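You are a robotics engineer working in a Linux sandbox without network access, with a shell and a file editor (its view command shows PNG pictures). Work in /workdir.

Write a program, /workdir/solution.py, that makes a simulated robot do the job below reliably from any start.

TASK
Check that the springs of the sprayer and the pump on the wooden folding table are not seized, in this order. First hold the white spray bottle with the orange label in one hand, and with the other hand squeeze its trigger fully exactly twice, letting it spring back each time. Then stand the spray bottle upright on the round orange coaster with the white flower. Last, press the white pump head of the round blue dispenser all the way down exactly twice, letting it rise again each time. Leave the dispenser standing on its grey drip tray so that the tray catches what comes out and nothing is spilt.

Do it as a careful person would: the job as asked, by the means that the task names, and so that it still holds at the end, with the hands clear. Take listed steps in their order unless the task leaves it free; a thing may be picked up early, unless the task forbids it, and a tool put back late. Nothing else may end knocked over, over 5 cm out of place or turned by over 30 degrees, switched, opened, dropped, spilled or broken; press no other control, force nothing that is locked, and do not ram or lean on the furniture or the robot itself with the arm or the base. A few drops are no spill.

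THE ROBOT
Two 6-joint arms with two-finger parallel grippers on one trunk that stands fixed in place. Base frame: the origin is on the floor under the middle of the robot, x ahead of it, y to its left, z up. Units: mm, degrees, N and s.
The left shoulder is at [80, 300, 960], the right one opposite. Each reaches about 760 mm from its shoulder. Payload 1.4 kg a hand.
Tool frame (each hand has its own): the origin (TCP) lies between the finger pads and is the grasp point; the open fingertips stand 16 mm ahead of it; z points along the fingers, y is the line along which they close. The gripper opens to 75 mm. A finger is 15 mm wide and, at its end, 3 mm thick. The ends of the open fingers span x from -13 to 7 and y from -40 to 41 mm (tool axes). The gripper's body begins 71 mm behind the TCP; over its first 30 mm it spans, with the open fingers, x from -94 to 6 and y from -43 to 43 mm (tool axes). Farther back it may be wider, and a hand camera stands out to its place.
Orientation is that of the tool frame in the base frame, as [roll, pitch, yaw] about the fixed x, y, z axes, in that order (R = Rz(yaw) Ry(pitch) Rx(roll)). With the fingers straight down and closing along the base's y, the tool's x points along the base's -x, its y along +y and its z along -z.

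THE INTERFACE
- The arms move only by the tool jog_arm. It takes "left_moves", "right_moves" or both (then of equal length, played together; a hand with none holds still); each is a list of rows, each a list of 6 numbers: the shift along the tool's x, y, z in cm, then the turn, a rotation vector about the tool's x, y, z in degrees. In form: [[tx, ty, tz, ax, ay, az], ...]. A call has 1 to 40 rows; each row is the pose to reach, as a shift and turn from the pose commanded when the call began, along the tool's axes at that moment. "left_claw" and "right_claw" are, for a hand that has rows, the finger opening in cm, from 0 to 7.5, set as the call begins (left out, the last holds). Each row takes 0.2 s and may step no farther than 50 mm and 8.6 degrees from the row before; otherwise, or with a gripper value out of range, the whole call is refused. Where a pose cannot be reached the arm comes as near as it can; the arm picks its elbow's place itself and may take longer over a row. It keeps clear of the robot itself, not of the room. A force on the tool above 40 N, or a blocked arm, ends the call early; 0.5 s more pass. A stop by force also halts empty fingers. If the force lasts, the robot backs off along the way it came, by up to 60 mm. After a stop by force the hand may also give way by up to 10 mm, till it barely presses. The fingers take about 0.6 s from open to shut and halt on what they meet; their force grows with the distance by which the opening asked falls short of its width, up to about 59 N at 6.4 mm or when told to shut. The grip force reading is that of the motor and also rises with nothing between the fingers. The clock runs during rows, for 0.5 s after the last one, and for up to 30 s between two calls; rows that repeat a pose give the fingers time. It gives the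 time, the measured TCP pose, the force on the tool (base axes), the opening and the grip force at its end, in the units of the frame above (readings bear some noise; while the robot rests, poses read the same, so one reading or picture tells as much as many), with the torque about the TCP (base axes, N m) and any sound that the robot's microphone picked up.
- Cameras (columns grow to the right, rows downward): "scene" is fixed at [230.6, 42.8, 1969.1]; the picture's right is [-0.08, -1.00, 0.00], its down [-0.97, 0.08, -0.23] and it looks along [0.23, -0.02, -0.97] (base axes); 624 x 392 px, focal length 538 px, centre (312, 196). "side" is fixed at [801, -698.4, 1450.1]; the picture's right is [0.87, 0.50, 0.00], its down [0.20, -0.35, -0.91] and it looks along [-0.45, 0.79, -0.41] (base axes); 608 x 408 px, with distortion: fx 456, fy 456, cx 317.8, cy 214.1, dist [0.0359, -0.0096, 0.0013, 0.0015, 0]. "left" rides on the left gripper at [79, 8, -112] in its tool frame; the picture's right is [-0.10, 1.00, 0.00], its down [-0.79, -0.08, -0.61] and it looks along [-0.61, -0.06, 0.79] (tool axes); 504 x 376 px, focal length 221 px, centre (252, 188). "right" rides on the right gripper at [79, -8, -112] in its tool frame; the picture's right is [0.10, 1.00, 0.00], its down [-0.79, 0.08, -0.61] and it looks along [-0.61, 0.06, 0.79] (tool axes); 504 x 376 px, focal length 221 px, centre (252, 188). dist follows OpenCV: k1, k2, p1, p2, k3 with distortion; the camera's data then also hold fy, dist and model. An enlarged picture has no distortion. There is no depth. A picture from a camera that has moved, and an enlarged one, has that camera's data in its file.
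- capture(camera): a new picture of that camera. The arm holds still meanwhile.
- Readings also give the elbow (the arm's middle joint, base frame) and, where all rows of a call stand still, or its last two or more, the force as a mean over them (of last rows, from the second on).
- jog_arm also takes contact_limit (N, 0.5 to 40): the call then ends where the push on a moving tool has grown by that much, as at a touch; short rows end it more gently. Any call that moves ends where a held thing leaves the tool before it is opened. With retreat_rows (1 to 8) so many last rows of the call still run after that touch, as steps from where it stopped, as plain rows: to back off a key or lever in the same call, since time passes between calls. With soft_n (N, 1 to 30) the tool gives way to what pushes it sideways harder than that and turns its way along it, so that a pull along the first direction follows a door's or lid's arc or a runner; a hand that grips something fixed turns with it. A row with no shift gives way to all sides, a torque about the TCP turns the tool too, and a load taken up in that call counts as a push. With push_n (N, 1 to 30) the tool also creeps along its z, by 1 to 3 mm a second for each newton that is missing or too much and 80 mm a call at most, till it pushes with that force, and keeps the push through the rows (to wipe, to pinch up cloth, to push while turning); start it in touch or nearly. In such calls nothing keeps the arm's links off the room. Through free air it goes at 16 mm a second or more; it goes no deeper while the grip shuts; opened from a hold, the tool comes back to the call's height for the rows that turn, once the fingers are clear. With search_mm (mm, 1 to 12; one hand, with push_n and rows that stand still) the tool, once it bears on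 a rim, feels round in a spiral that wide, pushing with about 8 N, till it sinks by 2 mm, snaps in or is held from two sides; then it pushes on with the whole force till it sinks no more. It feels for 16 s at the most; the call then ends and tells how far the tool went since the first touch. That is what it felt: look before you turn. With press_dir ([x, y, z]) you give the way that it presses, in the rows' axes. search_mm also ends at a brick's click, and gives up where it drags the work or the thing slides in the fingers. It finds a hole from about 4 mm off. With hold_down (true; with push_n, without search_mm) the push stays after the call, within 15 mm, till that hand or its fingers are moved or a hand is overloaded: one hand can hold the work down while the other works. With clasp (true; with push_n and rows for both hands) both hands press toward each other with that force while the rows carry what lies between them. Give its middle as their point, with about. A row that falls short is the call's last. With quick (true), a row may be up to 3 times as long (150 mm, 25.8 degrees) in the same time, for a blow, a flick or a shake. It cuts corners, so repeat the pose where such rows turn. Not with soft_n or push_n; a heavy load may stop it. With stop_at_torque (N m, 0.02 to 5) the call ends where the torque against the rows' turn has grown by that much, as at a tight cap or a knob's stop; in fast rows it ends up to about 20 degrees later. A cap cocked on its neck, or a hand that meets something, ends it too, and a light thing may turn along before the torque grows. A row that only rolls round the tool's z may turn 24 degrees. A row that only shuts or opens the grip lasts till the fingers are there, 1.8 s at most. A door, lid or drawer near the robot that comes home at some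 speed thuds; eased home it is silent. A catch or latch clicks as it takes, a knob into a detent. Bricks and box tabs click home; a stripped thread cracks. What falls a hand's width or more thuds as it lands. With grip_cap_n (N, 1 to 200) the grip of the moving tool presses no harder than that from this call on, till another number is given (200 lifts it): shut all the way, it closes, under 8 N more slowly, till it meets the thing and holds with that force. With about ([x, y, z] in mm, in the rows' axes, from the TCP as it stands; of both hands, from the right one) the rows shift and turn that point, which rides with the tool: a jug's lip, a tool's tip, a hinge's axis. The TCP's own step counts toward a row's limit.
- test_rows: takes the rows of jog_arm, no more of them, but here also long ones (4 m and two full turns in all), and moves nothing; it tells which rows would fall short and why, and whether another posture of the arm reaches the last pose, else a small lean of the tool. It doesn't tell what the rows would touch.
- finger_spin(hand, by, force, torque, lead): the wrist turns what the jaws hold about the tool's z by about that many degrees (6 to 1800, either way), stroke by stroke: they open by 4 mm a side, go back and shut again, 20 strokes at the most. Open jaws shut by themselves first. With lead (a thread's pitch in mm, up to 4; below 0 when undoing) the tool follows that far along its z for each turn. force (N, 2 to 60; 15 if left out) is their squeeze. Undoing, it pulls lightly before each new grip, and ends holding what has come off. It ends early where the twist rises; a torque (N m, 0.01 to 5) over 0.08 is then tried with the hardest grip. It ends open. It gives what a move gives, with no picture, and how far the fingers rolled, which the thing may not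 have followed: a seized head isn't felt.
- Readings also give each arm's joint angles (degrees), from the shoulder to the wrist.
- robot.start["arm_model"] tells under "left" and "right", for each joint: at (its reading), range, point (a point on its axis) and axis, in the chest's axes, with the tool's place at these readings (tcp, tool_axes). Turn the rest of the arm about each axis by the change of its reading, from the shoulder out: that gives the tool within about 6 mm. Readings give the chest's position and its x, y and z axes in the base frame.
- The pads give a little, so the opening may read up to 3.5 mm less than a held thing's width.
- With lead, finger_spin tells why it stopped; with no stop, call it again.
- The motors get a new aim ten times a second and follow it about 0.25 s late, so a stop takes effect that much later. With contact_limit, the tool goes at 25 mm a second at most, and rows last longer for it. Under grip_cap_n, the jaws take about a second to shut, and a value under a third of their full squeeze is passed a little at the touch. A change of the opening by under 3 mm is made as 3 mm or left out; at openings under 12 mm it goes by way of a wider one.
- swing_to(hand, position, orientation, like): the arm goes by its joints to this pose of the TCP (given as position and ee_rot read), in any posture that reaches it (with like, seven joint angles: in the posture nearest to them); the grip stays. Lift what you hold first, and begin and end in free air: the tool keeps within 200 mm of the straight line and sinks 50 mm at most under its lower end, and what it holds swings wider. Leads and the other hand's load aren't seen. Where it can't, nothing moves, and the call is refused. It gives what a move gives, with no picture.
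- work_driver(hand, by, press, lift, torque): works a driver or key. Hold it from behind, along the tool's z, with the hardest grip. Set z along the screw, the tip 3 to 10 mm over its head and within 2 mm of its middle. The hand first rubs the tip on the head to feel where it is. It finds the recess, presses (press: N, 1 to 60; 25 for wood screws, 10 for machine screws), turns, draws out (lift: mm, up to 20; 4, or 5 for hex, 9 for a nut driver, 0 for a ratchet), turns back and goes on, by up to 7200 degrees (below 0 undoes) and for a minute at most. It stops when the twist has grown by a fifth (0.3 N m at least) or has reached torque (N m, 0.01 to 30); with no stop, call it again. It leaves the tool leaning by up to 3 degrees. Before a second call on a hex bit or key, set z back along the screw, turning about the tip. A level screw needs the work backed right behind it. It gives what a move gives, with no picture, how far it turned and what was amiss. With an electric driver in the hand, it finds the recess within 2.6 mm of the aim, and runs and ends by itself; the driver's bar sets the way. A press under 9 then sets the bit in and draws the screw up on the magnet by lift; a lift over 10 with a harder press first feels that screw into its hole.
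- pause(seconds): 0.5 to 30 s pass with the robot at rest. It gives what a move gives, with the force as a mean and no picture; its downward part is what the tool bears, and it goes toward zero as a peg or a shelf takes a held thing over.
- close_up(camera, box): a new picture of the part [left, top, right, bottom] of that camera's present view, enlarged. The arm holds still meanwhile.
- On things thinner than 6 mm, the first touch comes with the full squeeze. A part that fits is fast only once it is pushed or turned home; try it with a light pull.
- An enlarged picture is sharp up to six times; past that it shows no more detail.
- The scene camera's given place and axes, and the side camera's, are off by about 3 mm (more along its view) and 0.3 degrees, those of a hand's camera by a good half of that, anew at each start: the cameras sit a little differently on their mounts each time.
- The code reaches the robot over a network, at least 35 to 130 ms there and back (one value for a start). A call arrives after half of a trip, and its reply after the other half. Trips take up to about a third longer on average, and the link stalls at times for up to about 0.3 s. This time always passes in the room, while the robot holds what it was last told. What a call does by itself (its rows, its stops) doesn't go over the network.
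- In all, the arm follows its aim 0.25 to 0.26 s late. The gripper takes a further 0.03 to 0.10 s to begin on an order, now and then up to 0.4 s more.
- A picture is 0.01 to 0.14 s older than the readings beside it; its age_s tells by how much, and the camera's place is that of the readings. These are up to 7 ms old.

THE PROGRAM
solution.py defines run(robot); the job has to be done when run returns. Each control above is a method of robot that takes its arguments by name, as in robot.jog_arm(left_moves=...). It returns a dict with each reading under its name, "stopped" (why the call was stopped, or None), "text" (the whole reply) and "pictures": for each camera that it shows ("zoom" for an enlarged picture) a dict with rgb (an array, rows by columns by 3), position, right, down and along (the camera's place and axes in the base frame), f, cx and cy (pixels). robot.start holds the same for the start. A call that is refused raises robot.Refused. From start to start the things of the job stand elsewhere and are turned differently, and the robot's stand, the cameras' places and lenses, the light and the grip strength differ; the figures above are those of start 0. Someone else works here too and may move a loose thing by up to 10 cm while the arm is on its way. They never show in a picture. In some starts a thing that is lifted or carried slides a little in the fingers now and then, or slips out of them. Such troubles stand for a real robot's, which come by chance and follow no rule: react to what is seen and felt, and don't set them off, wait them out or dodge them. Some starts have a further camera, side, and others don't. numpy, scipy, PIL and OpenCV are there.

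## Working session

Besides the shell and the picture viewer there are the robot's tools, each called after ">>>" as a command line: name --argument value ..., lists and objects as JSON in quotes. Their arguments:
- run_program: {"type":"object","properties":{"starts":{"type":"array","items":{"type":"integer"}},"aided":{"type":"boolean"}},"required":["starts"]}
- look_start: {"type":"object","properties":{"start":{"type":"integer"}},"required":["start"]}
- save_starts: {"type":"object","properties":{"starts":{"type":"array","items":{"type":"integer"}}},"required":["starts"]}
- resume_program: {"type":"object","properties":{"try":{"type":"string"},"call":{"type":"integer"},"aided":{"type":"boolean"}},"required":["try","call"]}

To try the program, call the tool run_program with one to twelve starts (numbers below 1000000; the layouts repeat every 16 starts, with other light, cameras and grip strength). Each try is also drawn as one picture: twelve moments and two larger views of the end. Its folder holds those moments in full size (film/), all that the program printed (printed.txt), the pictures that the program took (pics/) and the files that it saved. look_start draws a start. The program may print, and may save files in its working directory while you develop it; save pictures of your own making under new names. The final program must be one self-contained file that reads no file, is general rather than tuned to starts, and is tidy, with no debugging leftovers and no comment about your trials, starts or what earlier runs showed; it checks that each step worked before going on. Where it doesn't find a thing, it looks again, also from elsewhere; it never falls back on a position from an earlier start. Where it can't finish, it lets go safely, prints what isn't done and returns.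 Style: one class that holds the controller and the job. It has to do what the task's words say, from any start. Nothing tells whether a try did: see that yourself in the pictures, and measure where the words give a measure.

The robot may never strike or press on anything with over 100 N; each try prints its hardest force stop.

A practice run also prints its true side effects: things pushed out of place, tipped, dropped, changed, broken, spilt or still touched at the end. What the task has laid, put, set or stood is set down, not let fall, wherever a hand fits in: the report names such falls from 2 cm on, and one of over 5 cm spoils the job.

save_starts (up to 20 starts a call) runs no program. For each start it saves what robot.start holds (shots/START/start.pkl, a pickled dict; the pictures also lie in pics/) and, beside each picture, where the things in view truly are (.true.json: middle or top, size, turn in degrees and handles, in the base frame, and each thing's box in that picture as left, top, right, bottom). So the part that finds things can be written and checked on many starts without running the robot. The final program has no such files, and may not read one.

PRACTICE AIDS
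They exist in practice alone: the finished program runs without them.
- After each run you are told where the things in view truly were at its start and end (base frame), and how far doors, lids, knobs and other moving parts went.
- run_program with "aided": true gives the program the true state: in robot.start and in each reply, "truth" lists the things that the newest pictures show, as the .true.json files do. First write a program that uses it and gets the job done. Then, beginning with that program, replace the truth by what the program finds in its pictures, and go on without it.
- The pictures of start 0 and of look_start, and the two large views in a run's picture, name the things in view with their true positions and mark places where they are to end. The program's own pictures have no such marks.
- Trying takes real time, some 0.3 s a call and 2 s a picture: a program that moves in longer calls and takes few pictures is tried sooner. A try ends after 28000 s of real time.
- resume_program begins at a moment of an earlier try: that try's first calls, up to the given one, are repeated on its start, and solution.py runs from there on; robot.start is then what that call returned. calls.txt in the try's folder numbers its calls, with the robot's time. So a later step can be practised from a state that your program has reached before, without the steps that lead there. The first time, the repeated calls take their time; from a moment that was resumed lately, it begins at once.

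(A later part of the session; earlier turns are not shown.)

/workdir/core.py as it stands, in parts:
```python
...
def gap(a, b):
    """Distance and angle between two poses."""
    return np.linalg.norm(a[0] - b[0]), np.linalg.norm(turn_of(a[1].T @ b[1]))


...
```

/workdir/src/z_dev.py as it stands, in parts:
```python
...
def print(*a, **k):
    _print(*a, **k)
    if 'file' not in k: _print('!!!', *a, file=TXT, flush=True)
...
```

```bash
cd /workdir && sed -n 400,800p src/b_job.py; cat src/z_dev.py
```

```text
            fits = [fit(self.corrected(hand, picture, covers), shape, pose, ways, far) for far in (False, True)]
            _, met, gone = max(fits, key=lambda found: found[1])
            self.error[hand] = self.error[hand] + sigma * gone
        if met < 0.5:
            self.error[hand] = before
            raise RuntimeError(f"the {hand} hand does not see what it is going to")
        return self.corrected(hand, picture)

    def enter(self, hand, shape, pose, lane):
        """Goes from the middle of a lane to its end, and tries again if the hand misses that."""
        for _ in range(3):
            self.creep(hand, lane[1], lane[2])
            if gap(self.pose(hand), lane[2])[0] < 5:
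                return
            self.creep(hand, lane[2], lane[1])
            self.sight(hand, shape, pose)
        raise RuntimeError(f"the {hand} hand does not get to its place")

    def withdraw(self, hand):
        """Backs an empty hand straight away from what it is at, and takes it home."""
        start = self.pose(hand)
        if self.room(hand, [start], self.things, -7) < 25:
            self.move(hand, shifted(start, 4 * UP - 95 * level(self.heading(hand))), speed=15, force=0)
        self.travel(hand, HOME[hand])

    # ------------------------------------------------------------ the bottle

    def held(self):
        return chain(self.pose("right"), self.load)

    def upright(self, place, heading):
        """The held bottle's pose, upright at a place, when the hand has this heading."""
        return place, turn((heading - self.heading("right") + heading_of(self.held()[1][:, 0])) * UP)

    def carry(self, pose, within=None, speed=20.0, force=None):
        self.move("right", chain(pose, invert(self.load)), within, speed, force)

    def look_in_hand(self):
        """Sees how the bottle now sits in the right hand, where it may have slid down."""
        picture, fits = self.picture("right"), []
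        for slide in (0, 20, 40, 60):
            guess = shifted(self.held(), -slide * UP)
            ways = freedom((1, 4, 1), (5, 1, 5), guess, self.pose("right"))
            fits.append(fit(self.corrected("right", picture), BOTTLE, guess, ways, True))
            if fits[-1][1] > 0.72:
                break
        pose, met, _ = max(fits, key=lambda found: found[1])
        if met < 0.5 or self.width("right") < 20:
            raise RuntimeError("the bottle is not in the right hand as it was")
        self.things["bottle"], self.load = pose, chain(invert(self.pose("right")), pose)
        if invert(self.load)[0][2] > 78:
            raise RuntimeError("the bottle has slid far down in the fingers")
        return picture

    def lift(self):
        """Brings the bottle upright to the height at which it travels."""
        pose = self.upright(np.r_[self.held()[0][:2], TABLE + CARRY], self.heading("right"))
        self.carry(pose, force=max(7, self.borne("right")))
        if self.held()[0][2] < pose[0][2] - 5:
            self.carry(pose)

    def bring(self, goal):
        """Carries the bottle in short stretches; if it has slid down, which eases the arm, lifts it again."""
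        start = self.held()
        count = int(gap(start, goal)[0] / 45) + 1
        for part in np.arange(1, count + 1) / count:
            place, rotation = between(start, goal, part)
            self.carry((np.r_[place[:2], goal[0][2]], rotation))
            if self.held()[0][2] > goal[0][2] + 11:
                self.look_in_hand()
                self.lift()

    def grasp(self, lane, opening, low, high):
        """Takes the bottle at the end of a lane, where it is between low and high thick, and lifts it."""
        pose, self.opening = self.things["bottle"], opening
        self.fingers("right", opening)
        self.travel("right", lane[0])
        self.confirm("bottle")
        self.sight("right", BOTTLE, pose, wide=True)
        self.move("right", lane[1], speed=15)
        self.sight("right", BOTTLE, pose)
        self.enter("right", BOTTLE, pose, lane)
        if not low < self.fingers("right", 0, grip_cap_n=50) < high:
            raise RuntimeError("the right hand missed the bottle")
        self.load, self.grip = chain(invert(self.pose("right")), pose), chain(invert(pose), lane[2])
        self.lift()

    def set_down(self, pose):
        """Lowers the bottle, hands its weight over and lets go."""
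        self.carry(pose, speed=8)
        weight = self.borne("right")
        for part in (0.65, 0.3, 0):
            self.carry((np.r_[pose[0][:2], self.held()[0][2]], pose[1]), force=part * weight)
        self.things["bottle"] = np.r_[self.held()[0][:2], pose[0][2]], pose[1]
        self.let_go()

    def let_go(self):
        """Opens the right hand; if it has ridden up the bottle, lowers it, lest the trigger hook on its palm."""
        self.load = None
        self.fingers("right", self.opening)
        grip = chain(self.things["bottle"], self.grip)
        if self.pose("right")[0][2] > grip[0][2] + 8:
            self.creep("right", self.pose("right"), grip)

    def park(self):
        """Stands the bottle down where it is, but never half on the coaster."""
        place, coaster = np.r_[self.held()[0][:2], TABLE], self.things["coaster"][0]
        if self.borne("right") < 6:  # the table bears part of it, so it has slid down
            self.load = chain(invert(self.pose("right")), (place, self.held()[1]))
        if np.linalg.norm(place - coaster) < 90:
            self.lift()
            place = coaster + 5 * UP
            self.carry(self.upright(place + CARRY * UP, self.heading("right")))
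        self.set_down(self.upright(place, self.heading("right")))

    def turn_bottle(self, lane):
        """Takes the bottle by its neck and stands it so that its body can be gripped."""
        pose, heading = self.things["bottle"], heading_of(lane[0][1][:, 2])
        self.grasp(lane, 5.0, 20, 38)
        goals = [(abs(angle) + 6 * rank, place, angle)
                 for rank, place in enumerate(self.places()) for angle in range(-90, 91, 10)]
        for _, place, angle in sorted(goals, key=lambda goal: goal[0]):
            goal = place, turn(angle * UP) @ pose[1]
            if self.can_lift(self.neck_lane(goal, heading + angle), 9, 20) and self.body_lane(goal, 13, 35):
                self.carry(shifted(goal, CARRY * UP))
                self.set_down(goal)
                return
        raise RuntimeError("there is no place to turn the bottle in")

    def present_bottle(self):
        """Holds the bottle where the left hand can get at its trigger; gives that hand's heading."""
        for place in self.places():
            for heading in (55, 45, 65, 35, 75, 25):
                pose = self.upright(place + CARRY * UP, heading)
                if (self.room("right", [chain(pose, invert(self.load))], margin=8) > 25
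                        and self.room("left", self.trigger_lane(pose, heading - 90), margin=10) > 35):
                    self.bring(pose)
                    self.look_in_hand()
                    if gap(self.held(), pose)[0] > 7:
                        self.carry(pose, 7)
                    return heading - 90
        raise RuntimeError("there is no place where both hands reach the bottle")

    def trigger_pull(self, pose):
        """By how many degrees the left camera sees the trigger pulled."""
        picture = self.sight("left", BOTTLE_BODY, pose)
        picture["covers"].append((BOTTLE_BODY, pose))
        pivot = chain(pose, (TRIGGER_PIVOT, np.eye(3)))
        halfway = chain(pivot, chain((np.zeros(3), turn([0, -10, 0])), (-TRIGGER_PIVOT, np.eye(3))))
        return 10 - 10 * fit(picture, TRIGGER, halfway, freedom((0, 10, 0), (0, 0, 0), halfway, pivot), True)[2][0]

    def squeeze(self, pose):
        """Pinches the trigger against the collar, with the hand following it halfway, and lets it go."""
        follow = 5 * pose[1][:, 0]
        width = self.fingers("left", 0, follow, grip_cap_n=42)
        self.fingers("left", OPEN, -follow)
        if not 36 < width < 56:
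            raise RuntimeError("the trigger was not pulled all the way")
        self.squeezes += 1

    def round_trigger(self, heading):
        """Whether the left camera sees the trigger and the collar between the fingers."""
        try:
            self.sight("left", BOTTLE_BODY, self.held())
        except RuntimeError:
            return False
        off = placed(invert(self.trigger_lane(self.held(), heading)[-1]), self.pose("left")[0])
        self.note(0, off)
        return (abs(off) < (8, 6, 7)).all()

    def work_trigger(self):
        heading = self.present_bottle()
        self.look_in_hand()
        if self.knuckle() > 192:
            raise RuntimeError("the right hand holds the bottle too high up")
        lane = self.trigger_lane(self.held(), heading)
        self.fingers("left", OPEN)
        self.travel("left", lane[0])
        self.sight("left", BOTTLE, self.held(), wide=True)
        self.move("left", lane[1], speed=15)
        self.sight("left", BOTTLE, self.held())
        self.creep("left", lane[1], lane[2])
        for _ in range(6):
            self.look_in_hand()
            pose = self.held()
            lane = self.trigger_lane(pose, heading)
            if self.trigger_pull(pose) > 6:
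                raise RuntimeError("the trigger has not sprung back")
            if self.squeezes == 2:
                self.move("left", lane[0], speed=15)
                self.travel("left", HOME["left"])
                return
            if self.knuckle() > 194:
                break
            self.move("left", lane[2], 2, speed=5)
            self.creep("left", lane[2], lane[3])
            if self.round_trigger(heading):
                self.squeeze(pose)
            self.creep("left", lane[3], lane[2])
        raise RuntimeError("the left fingers do not get round the trigger")

    def stand_bottle(self):
        """Brings the bottle over the coaster, following that if it has gone elsewhere, and sets it down."""
        self.lift()
        for _ in range(3):
            coaster = self.things["coaster"] = self.locate("coaster") or self.things["coaster"]
            goal = self.upright(coaster[0] + 5 * UP, heading_of(coaster[0] - self.arms["right"]["points"][0]))
            self.bring(shifted(goal, CARRY * UP))
            picture = self.look_in_hand()
            try:
                self.confirm("coaster")
            except RuntimeError:
                continue
            with suppress(RuntimeError):  # seen at so flat an angle, the felt may only glare
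                self.sight("right", COASTER, coaster, True, picture, [(BOTTLE, self.held()), (BOTTLE, goal)])
            self.carry(shifted(goal, 12 * UP), 5)
            self.set_down(goal)
            return

    def on_coaster(self):
        return np.linalg.norm((self.things["bottle"][0] - self.things["coaster"][0])[:2]) < 20

    def work_bottle(self):
        pose = self.things["bottle"]
        heading = min((wrap(heading_of(pose[1][:, 1]) + side) for side in (0, 180)), key=lambda a: abs(a - 20))
        lane, neck = self.body_lane(pose, 7, 20), self.neck_lane(pose, heading)
        if lane is None and self.can_lift(neck, 2, 10):
            self.turn_bottle(neck)
            return
        lane = lane or self.body_lane(pose, 0.5, 3)
        if lane is None:
            raise RuntimeError("the bottle cannot be reached")
        self.grasp(lane, OPEN, 48, 64)
        self.look_in_hand()
        if self.squeezes < 2:
            self.work_trigger()
        self.stand_bottle()

    # ------------------------------------------------------------ the pump

    def slide_dispenser(self, pose):
        """Nudges the dispenser a little harder each time, and watches that it slides straight along the rims."""
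        camera, seen = next(((name, found) for name in ("scene", "side") if name in self.cameras
                             for found in [self.measure("dispenser", pose, name)] if found), (None, None))
        if seen is None:
            raise RuntimeError("the dispenser is hidden")
        start, command = invert(seen), self.command["left"]
        lead = self.give("left", self.joints["left"], -pose[1][:, 0])
        self.eased = True
        self.jog("left", np.linspace(command, command + 2 * lead, 4)[1:])
        for force in np.arange(4, 11, 0.25):
            self.jog("left", command + np.outer((force, force - 2), lead))
            seen = self.measure("dispenser", seen, camera)
            self.note(force, seen and placed(start, seen[0]))
            if seen is None or (abs(placed(start, seen[0])[:2]) > (7.5, 0.4)).any():
                break
        self.jog("left", np.linspace(self.command["left"], command, 6)[1:])

    def ease_back(self):
        """The spout ends above the tray's rim: slides the dispenser a little back so that it is over the tray."""
        pose = self.things["dispenser"]
        lane = self.foot_lane(pose)
        if lane is None:
            self.eased = True
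            return
        self.error["left"] = np.r_[self.error["left"][:6], 0, 0, 0]
        self.fingers("left", 0)
        self.travel("left", lane[0])
        self.confirm("dispenser")
        self.sight("left", DISPENSER_ON_TRAY, pose, wide=True)
        self.move("left", lane[1], speed=15)
        self.sight("left", DISPENSER_ON_TRAY, pose)
        self.enter("left", DISPENSER_ON_TRAY, pose, lane)
        self.creep("left", lane[2], shifted(lane[2], -8 * pose[1][:, 0]))
        self.slide_dispenser(pose)
        self.creep("left", shifted(lane[2], 3 * UP), lane[1])
        self.move("left", lane[0])

    def head_is_up(self, pose):
        picture = self.sight("left", DISPENSER, pose)
        up, down = (fit(picture, PUMP_HEAD, shifted(pose, -depth * UP), freedom((0, 0, 1.5), (1, 1, 1)))[1]
                    for depth in (0, PUMP_STROKE))
        return up > min(0.6, down)

    def pump_depth(self, pose):
        """How far below the top of the risen head the left camera sees the fingertips."""
        unloaded = self.error["left"]
        self.sight("left", DISPENSER_BODY, pose, wide=True)
        height = placed(self.pose("left"), FINGERTIP)[2]
        self.error["left"] = unloaded
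        return pose[0][2] + PUMP_TOP - height

    def press(self, pose, above):
        """Presses the head down, sees that it is at the bottom and lets it rise."""
        bottom = shifted(above, -36 * UP)
        most = min(26, self.strength(self.joints["left"]))
        self.relax("left")
        self.move("left", shifted(above, -13 * UP), speed=4, force=0)
        self.presses += 1
        try:
            self.move("left", bottom, speed=30, force=-min(19.5, most))
            depth = self.pump_depth(pose)
            if depth < PUMP_STROKE - 2:
                self.move("left", bottom, force=-most)
                depth = self.pump_depth(pose)
        finally:
            self.move("left", shifted(above, 5 * UP), force=0)
        if not PUMP_STROKE - 6 < depth < PUMP_STROKE + 10:
            self.presses -= 1
            raise RuntimeError("the pump head has not gone all the way down")

    def work_pump(self):
        pose = self.things["dispenser"]
        self.error["left"] = np.r_[self.error["left"][:6], 0, 0, 0]
        lane = self.pump_lane(pose)
        self.fingers("left", 0)
        self.travel("left", lane[0])
        self.confirm("dispenser")
        self.sight("left", DISPENSER, pose, wide=True)
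        while True:
            self.move("left", lane[1], speed=15)
            if not self.head_is_up(pose):
                raise RuntimeError("the pump head has not risen")
            if self.presses == 2:
                break
            self.enter("left", DISPENSER, pose, lane)
            self.press(pose, lane[2])
        self.move("left", lane[0])

    # ------------------------------------------------------------ the whole job

    def clear_hands(self):
        """Stands down what is still held and takes both hands home."""
        for hand in HOME:
            if hand == "right" and self.load is not None and self.width(hand) > 20:
                self.park()
            if gap(self.pose(hand), HOME[hand])[0] > 40:
                if hand == "right" and self.width(hand) < 10 * self.opening - 5:
                    self.load = None
                    self.fingers(hand, self.opening)
                self.withdraw(hand)

    def undone(self):
        parts = {"squeezing the trigger twice": self.squeezes == 2,
                 "standing the bottle on the coaster": len(self.things) == len(THINGS) and self.on_coaster(),
                 "pressing the pump twice": self.presses == 2}
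        return [part for part, done in parts.items() if not done]

    def work(self):
        """Looks at the table with the hands clear and does the next step; tells whether there was one."""
        self.clear_hands()
        for name in THINGS:
            self.find(name)
        if self.squeezes < 2 or not self.on_coaster():
            self.work_bottle()
        elif not self.eased:
            self.ease_back()
        elif self.presses < 2:
            self.work_pump()
        else:
            return False
        return True

    def run(self):
        troubles = RuntimeError, self.robot.Refused
        for hand in HOME:
            with suppress(*troubles):
                self.move(hand, shifted(self.pose(hand), (-10, 0, 110)), speed=40)
                self.move(hand, HOME[hand], speed=45)
        for _ in range(STEPS):
            try:
                if not self.work():
                    print("The job is done.")
                    return
            except troubles as trouble:
                print(f"Trying again: {trouble}.")
        with suppress(*troubles):
            self.clear_hands()
        print("Not done:", ", ".join(self.undone()) or "the last check")


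def run(robot):
    Job(robot).run()


import pickle, traceback, sys, time
LOG = []; MOVES = []; TXT = open('dev.txt', 'w'); _fit = fit
def say(*a): print(*a, file=TXT, flush=True)
_print = print
def print(*a, **k):
    _print(*a, **k)
    if 'file' not in k: _print('!!!', *a, file=TXT, flush=True)
def r1(v): return np.round(np.asarray(v, float), 1).tolist()
def fit(picture, shape, guess, ways, wide=False):
    out = _fit(picture, shape, guess, ways, wide)
    if LOG:
        rim = outline(shape, out[0], picture)
        LOG[-1]['fits'].append(dict(px=project(picture, placed(out[0], rim[0]))[0], col=rim[2], met=out[1], guess=guess, pose=out[0], ways=ways, wide=wide, kind=len(shape['parts']),
                                    cam={k: v for k, v in picture.items() if k not in ('rgb', 'maps')}))
    say('      fit#%d %s met %.2f' % (len(LOG) - 1, sys._getframe(1).f_code.co_name, out[1]), 'd', r1(out[0][0] - guess[0]), r1(turn_of(out[0][1] @ guess[1].T)), '|x| %.1f' % np.linalg.norm(out[2]))
    return out
def who():
    f = sys._getframe(2); n = []
    while f and len(n) < 4:
        if f.f_code.co_name not in ('jog', 'picture', 'run', 'move', 'glide', 'carry', 'work', 'attempt', '<genexpr>', '<listcomp>', 'g'): n.append(f.f_code.co_name)
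        if f.f_code.co_name == 'run': break
        f = f.f_back
    return '<'.join(n[:2])
class Dev(Job):
    T = {}; S = {}; calls = 0
    def tell(self, reply):
        self.calls += 1
        for t in reply.get('truth', []):
            n = t['name']; v = r1(t['centre']) + [t.get('yaw'), t.get('tilt'), t.get('now')]
            if any(k in n for k in ('spray', 'coaster', 'detergent', 'odds')) and self.T.get(n) != v:
                if 'trigger' in n or 'pump' in n:
                    if abs((self.T.get(n, [0])[-1] or 0) - (v[-1] or 0)) > 1.5: say('        TRUE', n, v[-1])
                elif n not in self.S or np.abs(np.subtract(self.S[n], v[:5])).max() > 2: say('        TRUE', n[:14], v[:5]); self.S[n] = v[:5]
                self.T[n] = v
    def jog(self, hand, command, *a, **k):
        before = (self.command[hand], self.joints[hand])
        out = super().jog(hand, command, *a, **k); s = self.state; p = self.pose(hand)
        say('%3d %5.1f %s %s' % (self.calls + 1, s['time'], hand[0].upper(), who()), r1(p[0]), 'h%.0f t%.1f' % (heading_of(p[1][:, 2]), -np.degrees(np.arcsin(p[1][2, 2]))),
            'b%.1f' % self.borne(hand), 'F', np.round(s[hand + '_force']).astype(int).tolist(), 'w', s[hand + '_gripper_width'], s[hand + '_finger_force'], out or '', s.get('sound') or '')
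        MOVES.append(dict(hand=hand, who=who(), rows=np.array(command), before=before, joints=self.joints[hand], trail=self.trail[hand], load=self.load is not None, time=s['time'], F=s[hand + '_force'], stop=out))
        self.tell(s); return out
    def picture(self, camera, *a, **k):
        p = super().picture(camera, *a, **k)
        LOG.append(dict(cam=camera, tag=who(), pic={k: v for k, v in p.items() if k != 'maps'}, fits=[], T=dict(self.T), things=dict(self.things), load=self.load,
                        poses={h: self.pose(h) for h in HOME}, read={h: self.reading(h) for h in HOME}, joints=dict(self.joints), error=dict(self.error)))
        return p
    def trigger_pull(self, *a):
        v = super().trigger_pull(*a); say('      PULL', r1(v), 'true', self.T.get('stain spray trigger', [0])[-1]); return v
    def head_is_up(self, *a):
        v = super().head_is_up(*a); say('      UP', v, 'true', self.T.get('detergent pump', [0])[-1]); return v
    def note(self, force, gone):
        say('   PUSH', force, None if gone is None else np.round(gone, 2).tolist())
    def clear_hands(self):
        say('=== CLEAR'); super().clear_hands()
    def pump_depth(self, *a):
        v = super().pump_depth(*a); say('      DEPTH', r1(v), 'true', self.T.get('detergent pump', [0])[-1], 'b%.1f' % self.borne('left'), 'most %.1f' % self.strength(self.joints['left'])); return v
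class Wrap:
    def __init__(s, r): s.r = r; s.start = r.start; s.Refused = r.Refused; s.job = None
    def __getattr__(s, n):
        def g(**k):
            o = getattr(s.r, n)(**k)
            if n != 'jog_arm': s.job.tell(o)
            return o
        return g
def run(robot):
    w = Wrap(robot); w.job = j = Dev(w); j.tell(robot.start); j.calls = 0; t0 = time.process_time()
    try: j.run()
    except Exception: say(traceback.format_exc()); print(traceback.format_exc().splitlines()[-1])
    def myrun(): j.picture('scene', placed(j.things['dispenser'], [(60, -70, 0), (170, 70, 0)]))
    if 'dispenser' in j.things: myrun()
    say('cpu', time.process_time() - t0)
    pickle.dump(LOG, open('log.pkl', 'wb')); pickle.dump(MOVES, open('moves.pkl', 'wb'))
```

```bash
cd /workdir && cat f1.py && cat sm.py && cat ih.py && ls runs | tail -5 && ls shots | tr '\n' ' '
```

```text
import pickle,json,sys,os,glob,numpy as np
from multiprocessing import Pool
import core
from core import *
def truth(s):
    T={}
    for f in glob.glob(f'shots/{s}/pics/*.true.json'):
        for t in json.load(open(f))['things']:
            n={'stain spray':'bottle','orange felt coaster with transfer':'coaster','detergent dispenser':'dispenser'}.get(t['name'])
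            if n:
                T.setdefault(n,dict(c=t['centre'],yaw=t['yaw'],cams=[]))['cams'].append(f.split('_')[-1].split('.')[0])
    return T
def one(s):
    st=pickle.load(open(f'shots/{s}/start.pkl','rb')); T=truth(s); out=[]
    grid = np.stack(np.meshgrid(np.arange(340, 810, 7.0), np.arange(-600, 450, 7.0), TABLE), -1).reshape(-1, 3)
    for cam in ('scene','side'):
        if cam not in st['pictures']: continue
        raw=st['pictures'][cam]; p=developed(raw,exposure(raw)) if hasattr(core,'exposure') else developed(raw)
        g=raw['rgb'].max(2); line=f"{s:>5} {cam:5} {np.round(p['position']).astype(int).tolist()!s:20} f{p['f']:.0f} p50/97 {np.percentile(g,50):.0f}/{np.percentile(g,97):.0f} "
        for name in THINGS:
            turns = [turn(angle * UP) for angle in range(0, 360, 360 if name == "coaster" else 15)]
            res='-'
            for k,guess in enumerate(search(p,THINGS[name],grid,turns)[:2]):
                ways = freedom((0, 0, 0), (12, 12, 0)) if name == "coaster" else freedom((0, 0, 8), (8, 8, 0))
                pose,met,_=fit(p,THINGS[name],guess,ways,True)
                if name not in T: res='?'; break
                e=np.linalg.norm(pose[0][:2]-T[name]['c'][:2]); a=0 if name=='coaster' else abs(wrap(heading_of(pose[1][:,0])-T[name]['yaw']+(90 if name=='dispenser' else 0)))
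                res=f"{'*' if k else ''}{met:.2f} e{e:.0f} a{a:.0f}"+(' BAD' if met>0.5 and (e>20 or a>10) else ' low' if met<=0.55 else '')
                if met>0.55: break
            line+=f"| {name[0]}{'' if name in T and cam in T[name]['cams'] else '(h)'} {res} "
        out.append(line)
    return '\n'.join(out)
if __name__=='__main__':
    S=sorted(map(int,os.listdir('shots'))) if len(sys.argv)<2 else eval(sys.argv[1])
    with Pool(2) as P:
        for r in P.imap(one,S): print(r,flush=True)
import sys,glob,re,os,numpy as np
for d in sorted(glob.glob('runs/'+sys.argv[1]+'*'),key=lambda s:int(s.split('start')[1])):
    if not os.path.exists(d+'/dev.txt'): print(d,'no log'); continue
    t=open(d+'/dev.txt').read(); L=t.splitlines()
    trig=[l.split()[-1] for l in L if 'TRUE stain spray trigger' in l]; pump=[l.split()[-1] for l in L if 'TRUE detergent pump' in l]
    W=[re.search(r' w (\S+) (\S+)',l).groups() for l in L if 'fingers<squeeze' in l][::2]
    last=lambda k:([re.search(r'\[(.*)\]',l).group(1) for l in L if 'TRUE '+k+' [' in l] or ['0,0'])[-1]
    b,c=eval(last('stain spray')),eval(last('orange felt co'))
    T=[l.split()[1] for l in L if re.match(r' *\d+ +[\d.]+ [LR] ',l)]
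    print(d[5:],'t',T[-1],'trig',' '.join(trig),'w',' '.join(a for a,_ in W),'| pull',' '.join(l.split()[1] for l in L if 'PULL' in l),'| pump',' '.join(pump),'dep',' '.join(l.split()[1] for l in L if 'DEPTH' in l),'| off',round(b[0]-c[0]),round(b[1]-c[1]),'tilt',b[-1])
    for l in L:
        if l.startswith('!!!') and 'job is done' not in l or 'Error' in l: print('     ',l[:150])
    m={}
    for l in L:
        r=re.search(r'fit#(\d+) (\w+) met (\S+)',l)
        if r: k=(r.group(2),r.group(1)); m[k]=max(m.get(k,0),float(r.group(3)))
    print('      low:',' '.join(f'{k[0][:7]}#{k[1]}={v}' for k,v in m.items() if v<0.6 and k[0]!='trigger_pull'))
    P=[(float(l.split()[1]),eval(l.split(None,2)[2])) for l in L if l.startswith('   PUSH')]
    print('      in:',[np.round(g,0).astype(int).tolist() for f,g in P if f==0],'nudge',[(f,g and g[:2]) for f,g in P if f>0][-1:],'maxdrift',max([abs(g[1]) for f,g in P if f>0 and g] or [0]),'disp',last('detergent disp'),'tray',last('odds and ends ')[:12])
import pickle,glob,numpy as np,sys
from multiprocessing import Pool
from core import *
PRI=eval(sys.argv[1])
def one(d):
    L=pickle.load(open(d,'rb')); out=[]
    e=next((e for e in L if 'look_in_hand<work_bottle' in e['tag']),None)
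    if e is None: return ''
    pic=developed(e['pic']); cam=e['fits'][0]['cam']; pic.update({k:cam[k] for k in ('position','right','down','along','covers')})
    R=e['poses']['right']; guess=chain(R,e['load']); t=[v for k,v in e['T'].items() if k=='stain spray'][0]
    s=f"{d[5:-8]:16} true tilt {t[4]} prior tilt {np.degrees(np.arccos(guess[1][2,2])):.0f} |"
    for a,b in PRI:
        p,met,x=fit(pic,BOTTLE,guess,freedom(a,b,guess,R),True)
        rel=chain(invert(R),p); r=turn_of(rel[1]@e['load'][1].T)
        dk=placed(invert(rel),(-91,0,-112))[2]-placed(invert(e['load']),(-91,0,-112))[2]
        s+=f" {met:.2f} r[{r[0]:4.1f} {r[1]:4.1f} {r[2]:4.1f}] dk{dk:4.0f} |"
    return s
if __name__=='__main__':
    with Pool(2) as P:
        for r in P.imap(one,sorted(glob.glob('runs/03*/log.pkl'))): print(r)
031_start9019
031_start9020
031_start9021
031_start9022
031_start9023
0 1 10 11 12 13 14 15 2 20000 20001 20002 20003 20004 20005 20006 20007 20008 20009 20010 20011 20012 20013 20014 20015 20016 20017 20018 20019 20020 20021 20022 20023 20024 20025 20026 20027 20028 20029 20030 20031 20032 20033 20034 20035 20036 20037 20038 3 4 5 6 7 8 9 9019 
```

```bash
cd /workdir && python sm.py 03 | grep -E "in:" | cut -c1-200; cat > rshift.py <<'E'
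import pickle,glob,numpy as np,sys
from core import *
for d in sorted(glob.glob('runs/'+sys.argv[1]+'*/log.pkl')):
    L=pickle.load(open(d,'rb')); out=[]; last=None
    for e in L:
        if 'trigger_pull' in e['tag']: last=e
        if ('round_trigger' in e['tag'] or 'reach_round' in e['tag']) and last: out.append(round(gap(e['read']['right'],last['read']['right'])[0],1))
    print(d[5:-8],out)
E
python rshift.py 03
```

```text
      in: [[-2, 1, 0], [-1, -2, -2]] nudge [(7.25, [-10.21, -0.23])] maxdrift 0.32 disp 570.0, 222.0, 980.0, -1.0, 0 tray 570.0, 187.0
      !!! Trying again: the right arm was stopped: stopped in row 1 (right hand): the held thing left the tool; the commanded pose is now the measured one.
      !!! Trying again: the bottle has slid far down in the fingers.
      in: [[-2, 0, 0], [-3, 1, 0]] nudge [(6.75, [-7.76, -0.06])] maxdrift 0.17 disp 620.0, 173.0, 980.0, -2.0, 0 tray 620.0, 142.0
      in: [[7, 1, 0], [-1, 3, -1]] nudge [(6.75, [-10.41, -0.16])] maxdrift 0.25 disp 670.0, 134.0, 980.0, -1.0, 0 tray 670.0, 99.0,
      in: [[0, -1, 0], [-2, 2, -1]] nudge [(5.75, [-8.28, 0.15])] maxdrift 0.18 disp 620.0, 148.0, 980.0, -1.0, 0 tray 620.0, 115.0
      in: [[-4, 1, 0], [0, 4, -2]] nudge [(7.25, [-7.77, -0.36])] maxdrift 0.39 disp 620.0, 234.0, 980.0, -1.0, 0 tray 620.0, 203.0
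      !!! Trying again: the bottle has slid far down in the fingers.
      !!! Trying again: the bottle has slid far down in the fingers.
      !!! Trying again: the bottle has slid far down in the fingers.
      in: [[-1, 1, -1], [12, -1, -37], [-3, -3, -1]] nudge [(6.25, [-7.71, -0.19])] maxdrift 0.31 disp 559.0, 208.0, 980.0, -1.0, 0 tray 559.0, 175.0
      !!! Trying again: the bottle has slid far down in the fingers.
      !!! Trying again: the bottle is not to be seen.
      !!! Trying again: the bottle is not to be seen.
      !!! Trying again: the bottle is not to be seen.
      !!! Trying again: the bottle cannot be reached.
      !!! Trying again: the bottle cannot be reached.
      !!! Trying again: the bottle cannot be reached.
      !!! Trying again: the bottle cannot be reached.
      !!! Trying again: the bottle cannot be reached.
      !!! Trying again: the bottle cannot be reached.
      !!! Trying again: the bottle cannot be reached.
      !!! Trying again: the bottle cannot be reached.
      in: [] nudge [] maxdrift 0 disp 559.0, 200.0, 980.0, 0.0, 0 tray 559.0, 175.0
      in: [[5, -1, -34], [10, -5, -35], [7, -4, -38], [0, -2, -2], [4, -1, -3]] nudge [(5.25, [-8.26, 0.08])] maxdrift 0.08 disp 563.0, 158.0, 980.0, -1.0, 0 tray 563.0, 125.0
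      !!! Trying again: the right hand does not see what it is going to.
      !!! Trying again: the bottle has slid far down in the fingers.
      in: [[3, 1, 0], [7, -2, -37], [3, -2, -2]] nudge [(5.75, [-11.69, 0.13])] maxdrift 0.13 disp 563.0, 162.0, 980.0, 0.0, 0 tray 563.0, 125.0
      in: [[5, 1, -1], [2, 0, -3]] nudge [(5.75, [-9.77, -0.17])] maxdrift 0.18 disp 537.0, 210.0, 980.0, -1.0, 0 tray 537.0, 175.0
      in: [[2, 0, -1], [0, 1, 0]] nudge [(6.25, [-10.54, -0.11])] maxdrift 0.25 disp 720.0, 251.0, 980.0, -2.0, 0 tray 720.0, 215.0
      in: [[2, 1, -3], [4, -2, -4]] nudge [(6.25, [-7.98, -0.24])] maxdrift 0.24 disp 570.0, 240.0, 980.0, -1.0, 0 tray 570.0, 207.0
      in: [[7, 0, -3], [2, -2, -2]] nudge [(6.25, [-8.32, -0.15])] maxdrift 0.24 disp 579.0, 208.0, 980.0, -3.0, 0 tray 579.0, 175.0
      !!! Trying again: the coaster is not to be seen.
      !!! Trying again: the coaster is not to be seen.
      !!! Trying again: the coaster is not to be seen.
      !!! Trying again: the coaster is not to be seen.
      !!! Trying again: the coaster is not to be seen.
      !!! Trying again: the coaster is not to be seen.
      !!! Trying again: the coaster is not to be seen.
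      !!! Trying again: the coaster is not to be seen.
      in: [[1, -1, 0], [0, 2, 0]] nudge [(6.75, [-8.94, -0.23])] maxdrift 0.28 disp 620.0, 249.0, 980.0, -1.0, 0 tray 620.0, 215.0
      in: [[8, -1, -1], [4, -3, -1], [-2, -2, -1]] nudge [(6.0, [-8.05, -0.25])] maxdrift 0.25 disp 588.0, 156.0, 980.0, -1.0, 0 tray 588.0, 125.0
      in: [[-1, 1, -2], [2, -1, 0]] nudge [(6.25, [-7.37, -0.41])] maxdrift 0.41 disp 670.0, 178.0, 980.0, -1.0, 0 tray 670.0, 147.0
      in: [[3, 1, -1], [3, -1, -3]] nudge [(5.75, [-10.0, -0.04])] maxdrift 0.24 disp 576.0, 160.0, 980.0, -2.0, 0 tray 576.0, 125.0
      in: [[-1, 0, 0], [-3, -3, 0]] nudge [(7.0, [-11.7, -0.04])] maxdrift 0.25 disp 590.0, 162.0, 980.0, -2.0, 0 tray 590.0, 125.0
030_start1008 [np.float64(0.0), np.float64(0.0)]
030_start2001 [np.float64(0.1), np.float64(0.1)]
030_start3010 [np.float64(0.0), np.float64(0.0)]
030_start4003 [np.float64(0.0), np.float64(0.0)]
030_start5012 [np.float64(0.0), np.float64(0.0)]
030_start6005 []
030_start7014 [np.float64(0.0), np.float64(28.8), np.float64(0.0)]
030_start8007 [np.float64(0.1), np.float64(0.0)]
031_start6005 [np.float64(0.2), np.float64(30.0), np.float64(0.1)]
031_start7014 [np.float64(28.7), np.float64(28.6), np.float64(30.7), np.float64(0.2), np.float64(0.0)]
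031_start9016 [np.float64(0.0), np.float64(0.0)]
031_start9017 [np.float64(0.0), np.float64(0.0)]
031_start9018 [np.float64(0.0), np.float64(0.0)]
031_start9019 [np.float64(0.0), np.float64(0.0)]
031_start9020 [np.float64(0.1), np.float64(0.0), np.float64(0.0)]
031_start9021 [np.float64(0.0), np.float64(0.0)]
031_start9022 [np.float64(0.0), np.float64(0.0)]
031_start9023 [np.float64(0.1), np.float64(0.0)]
```

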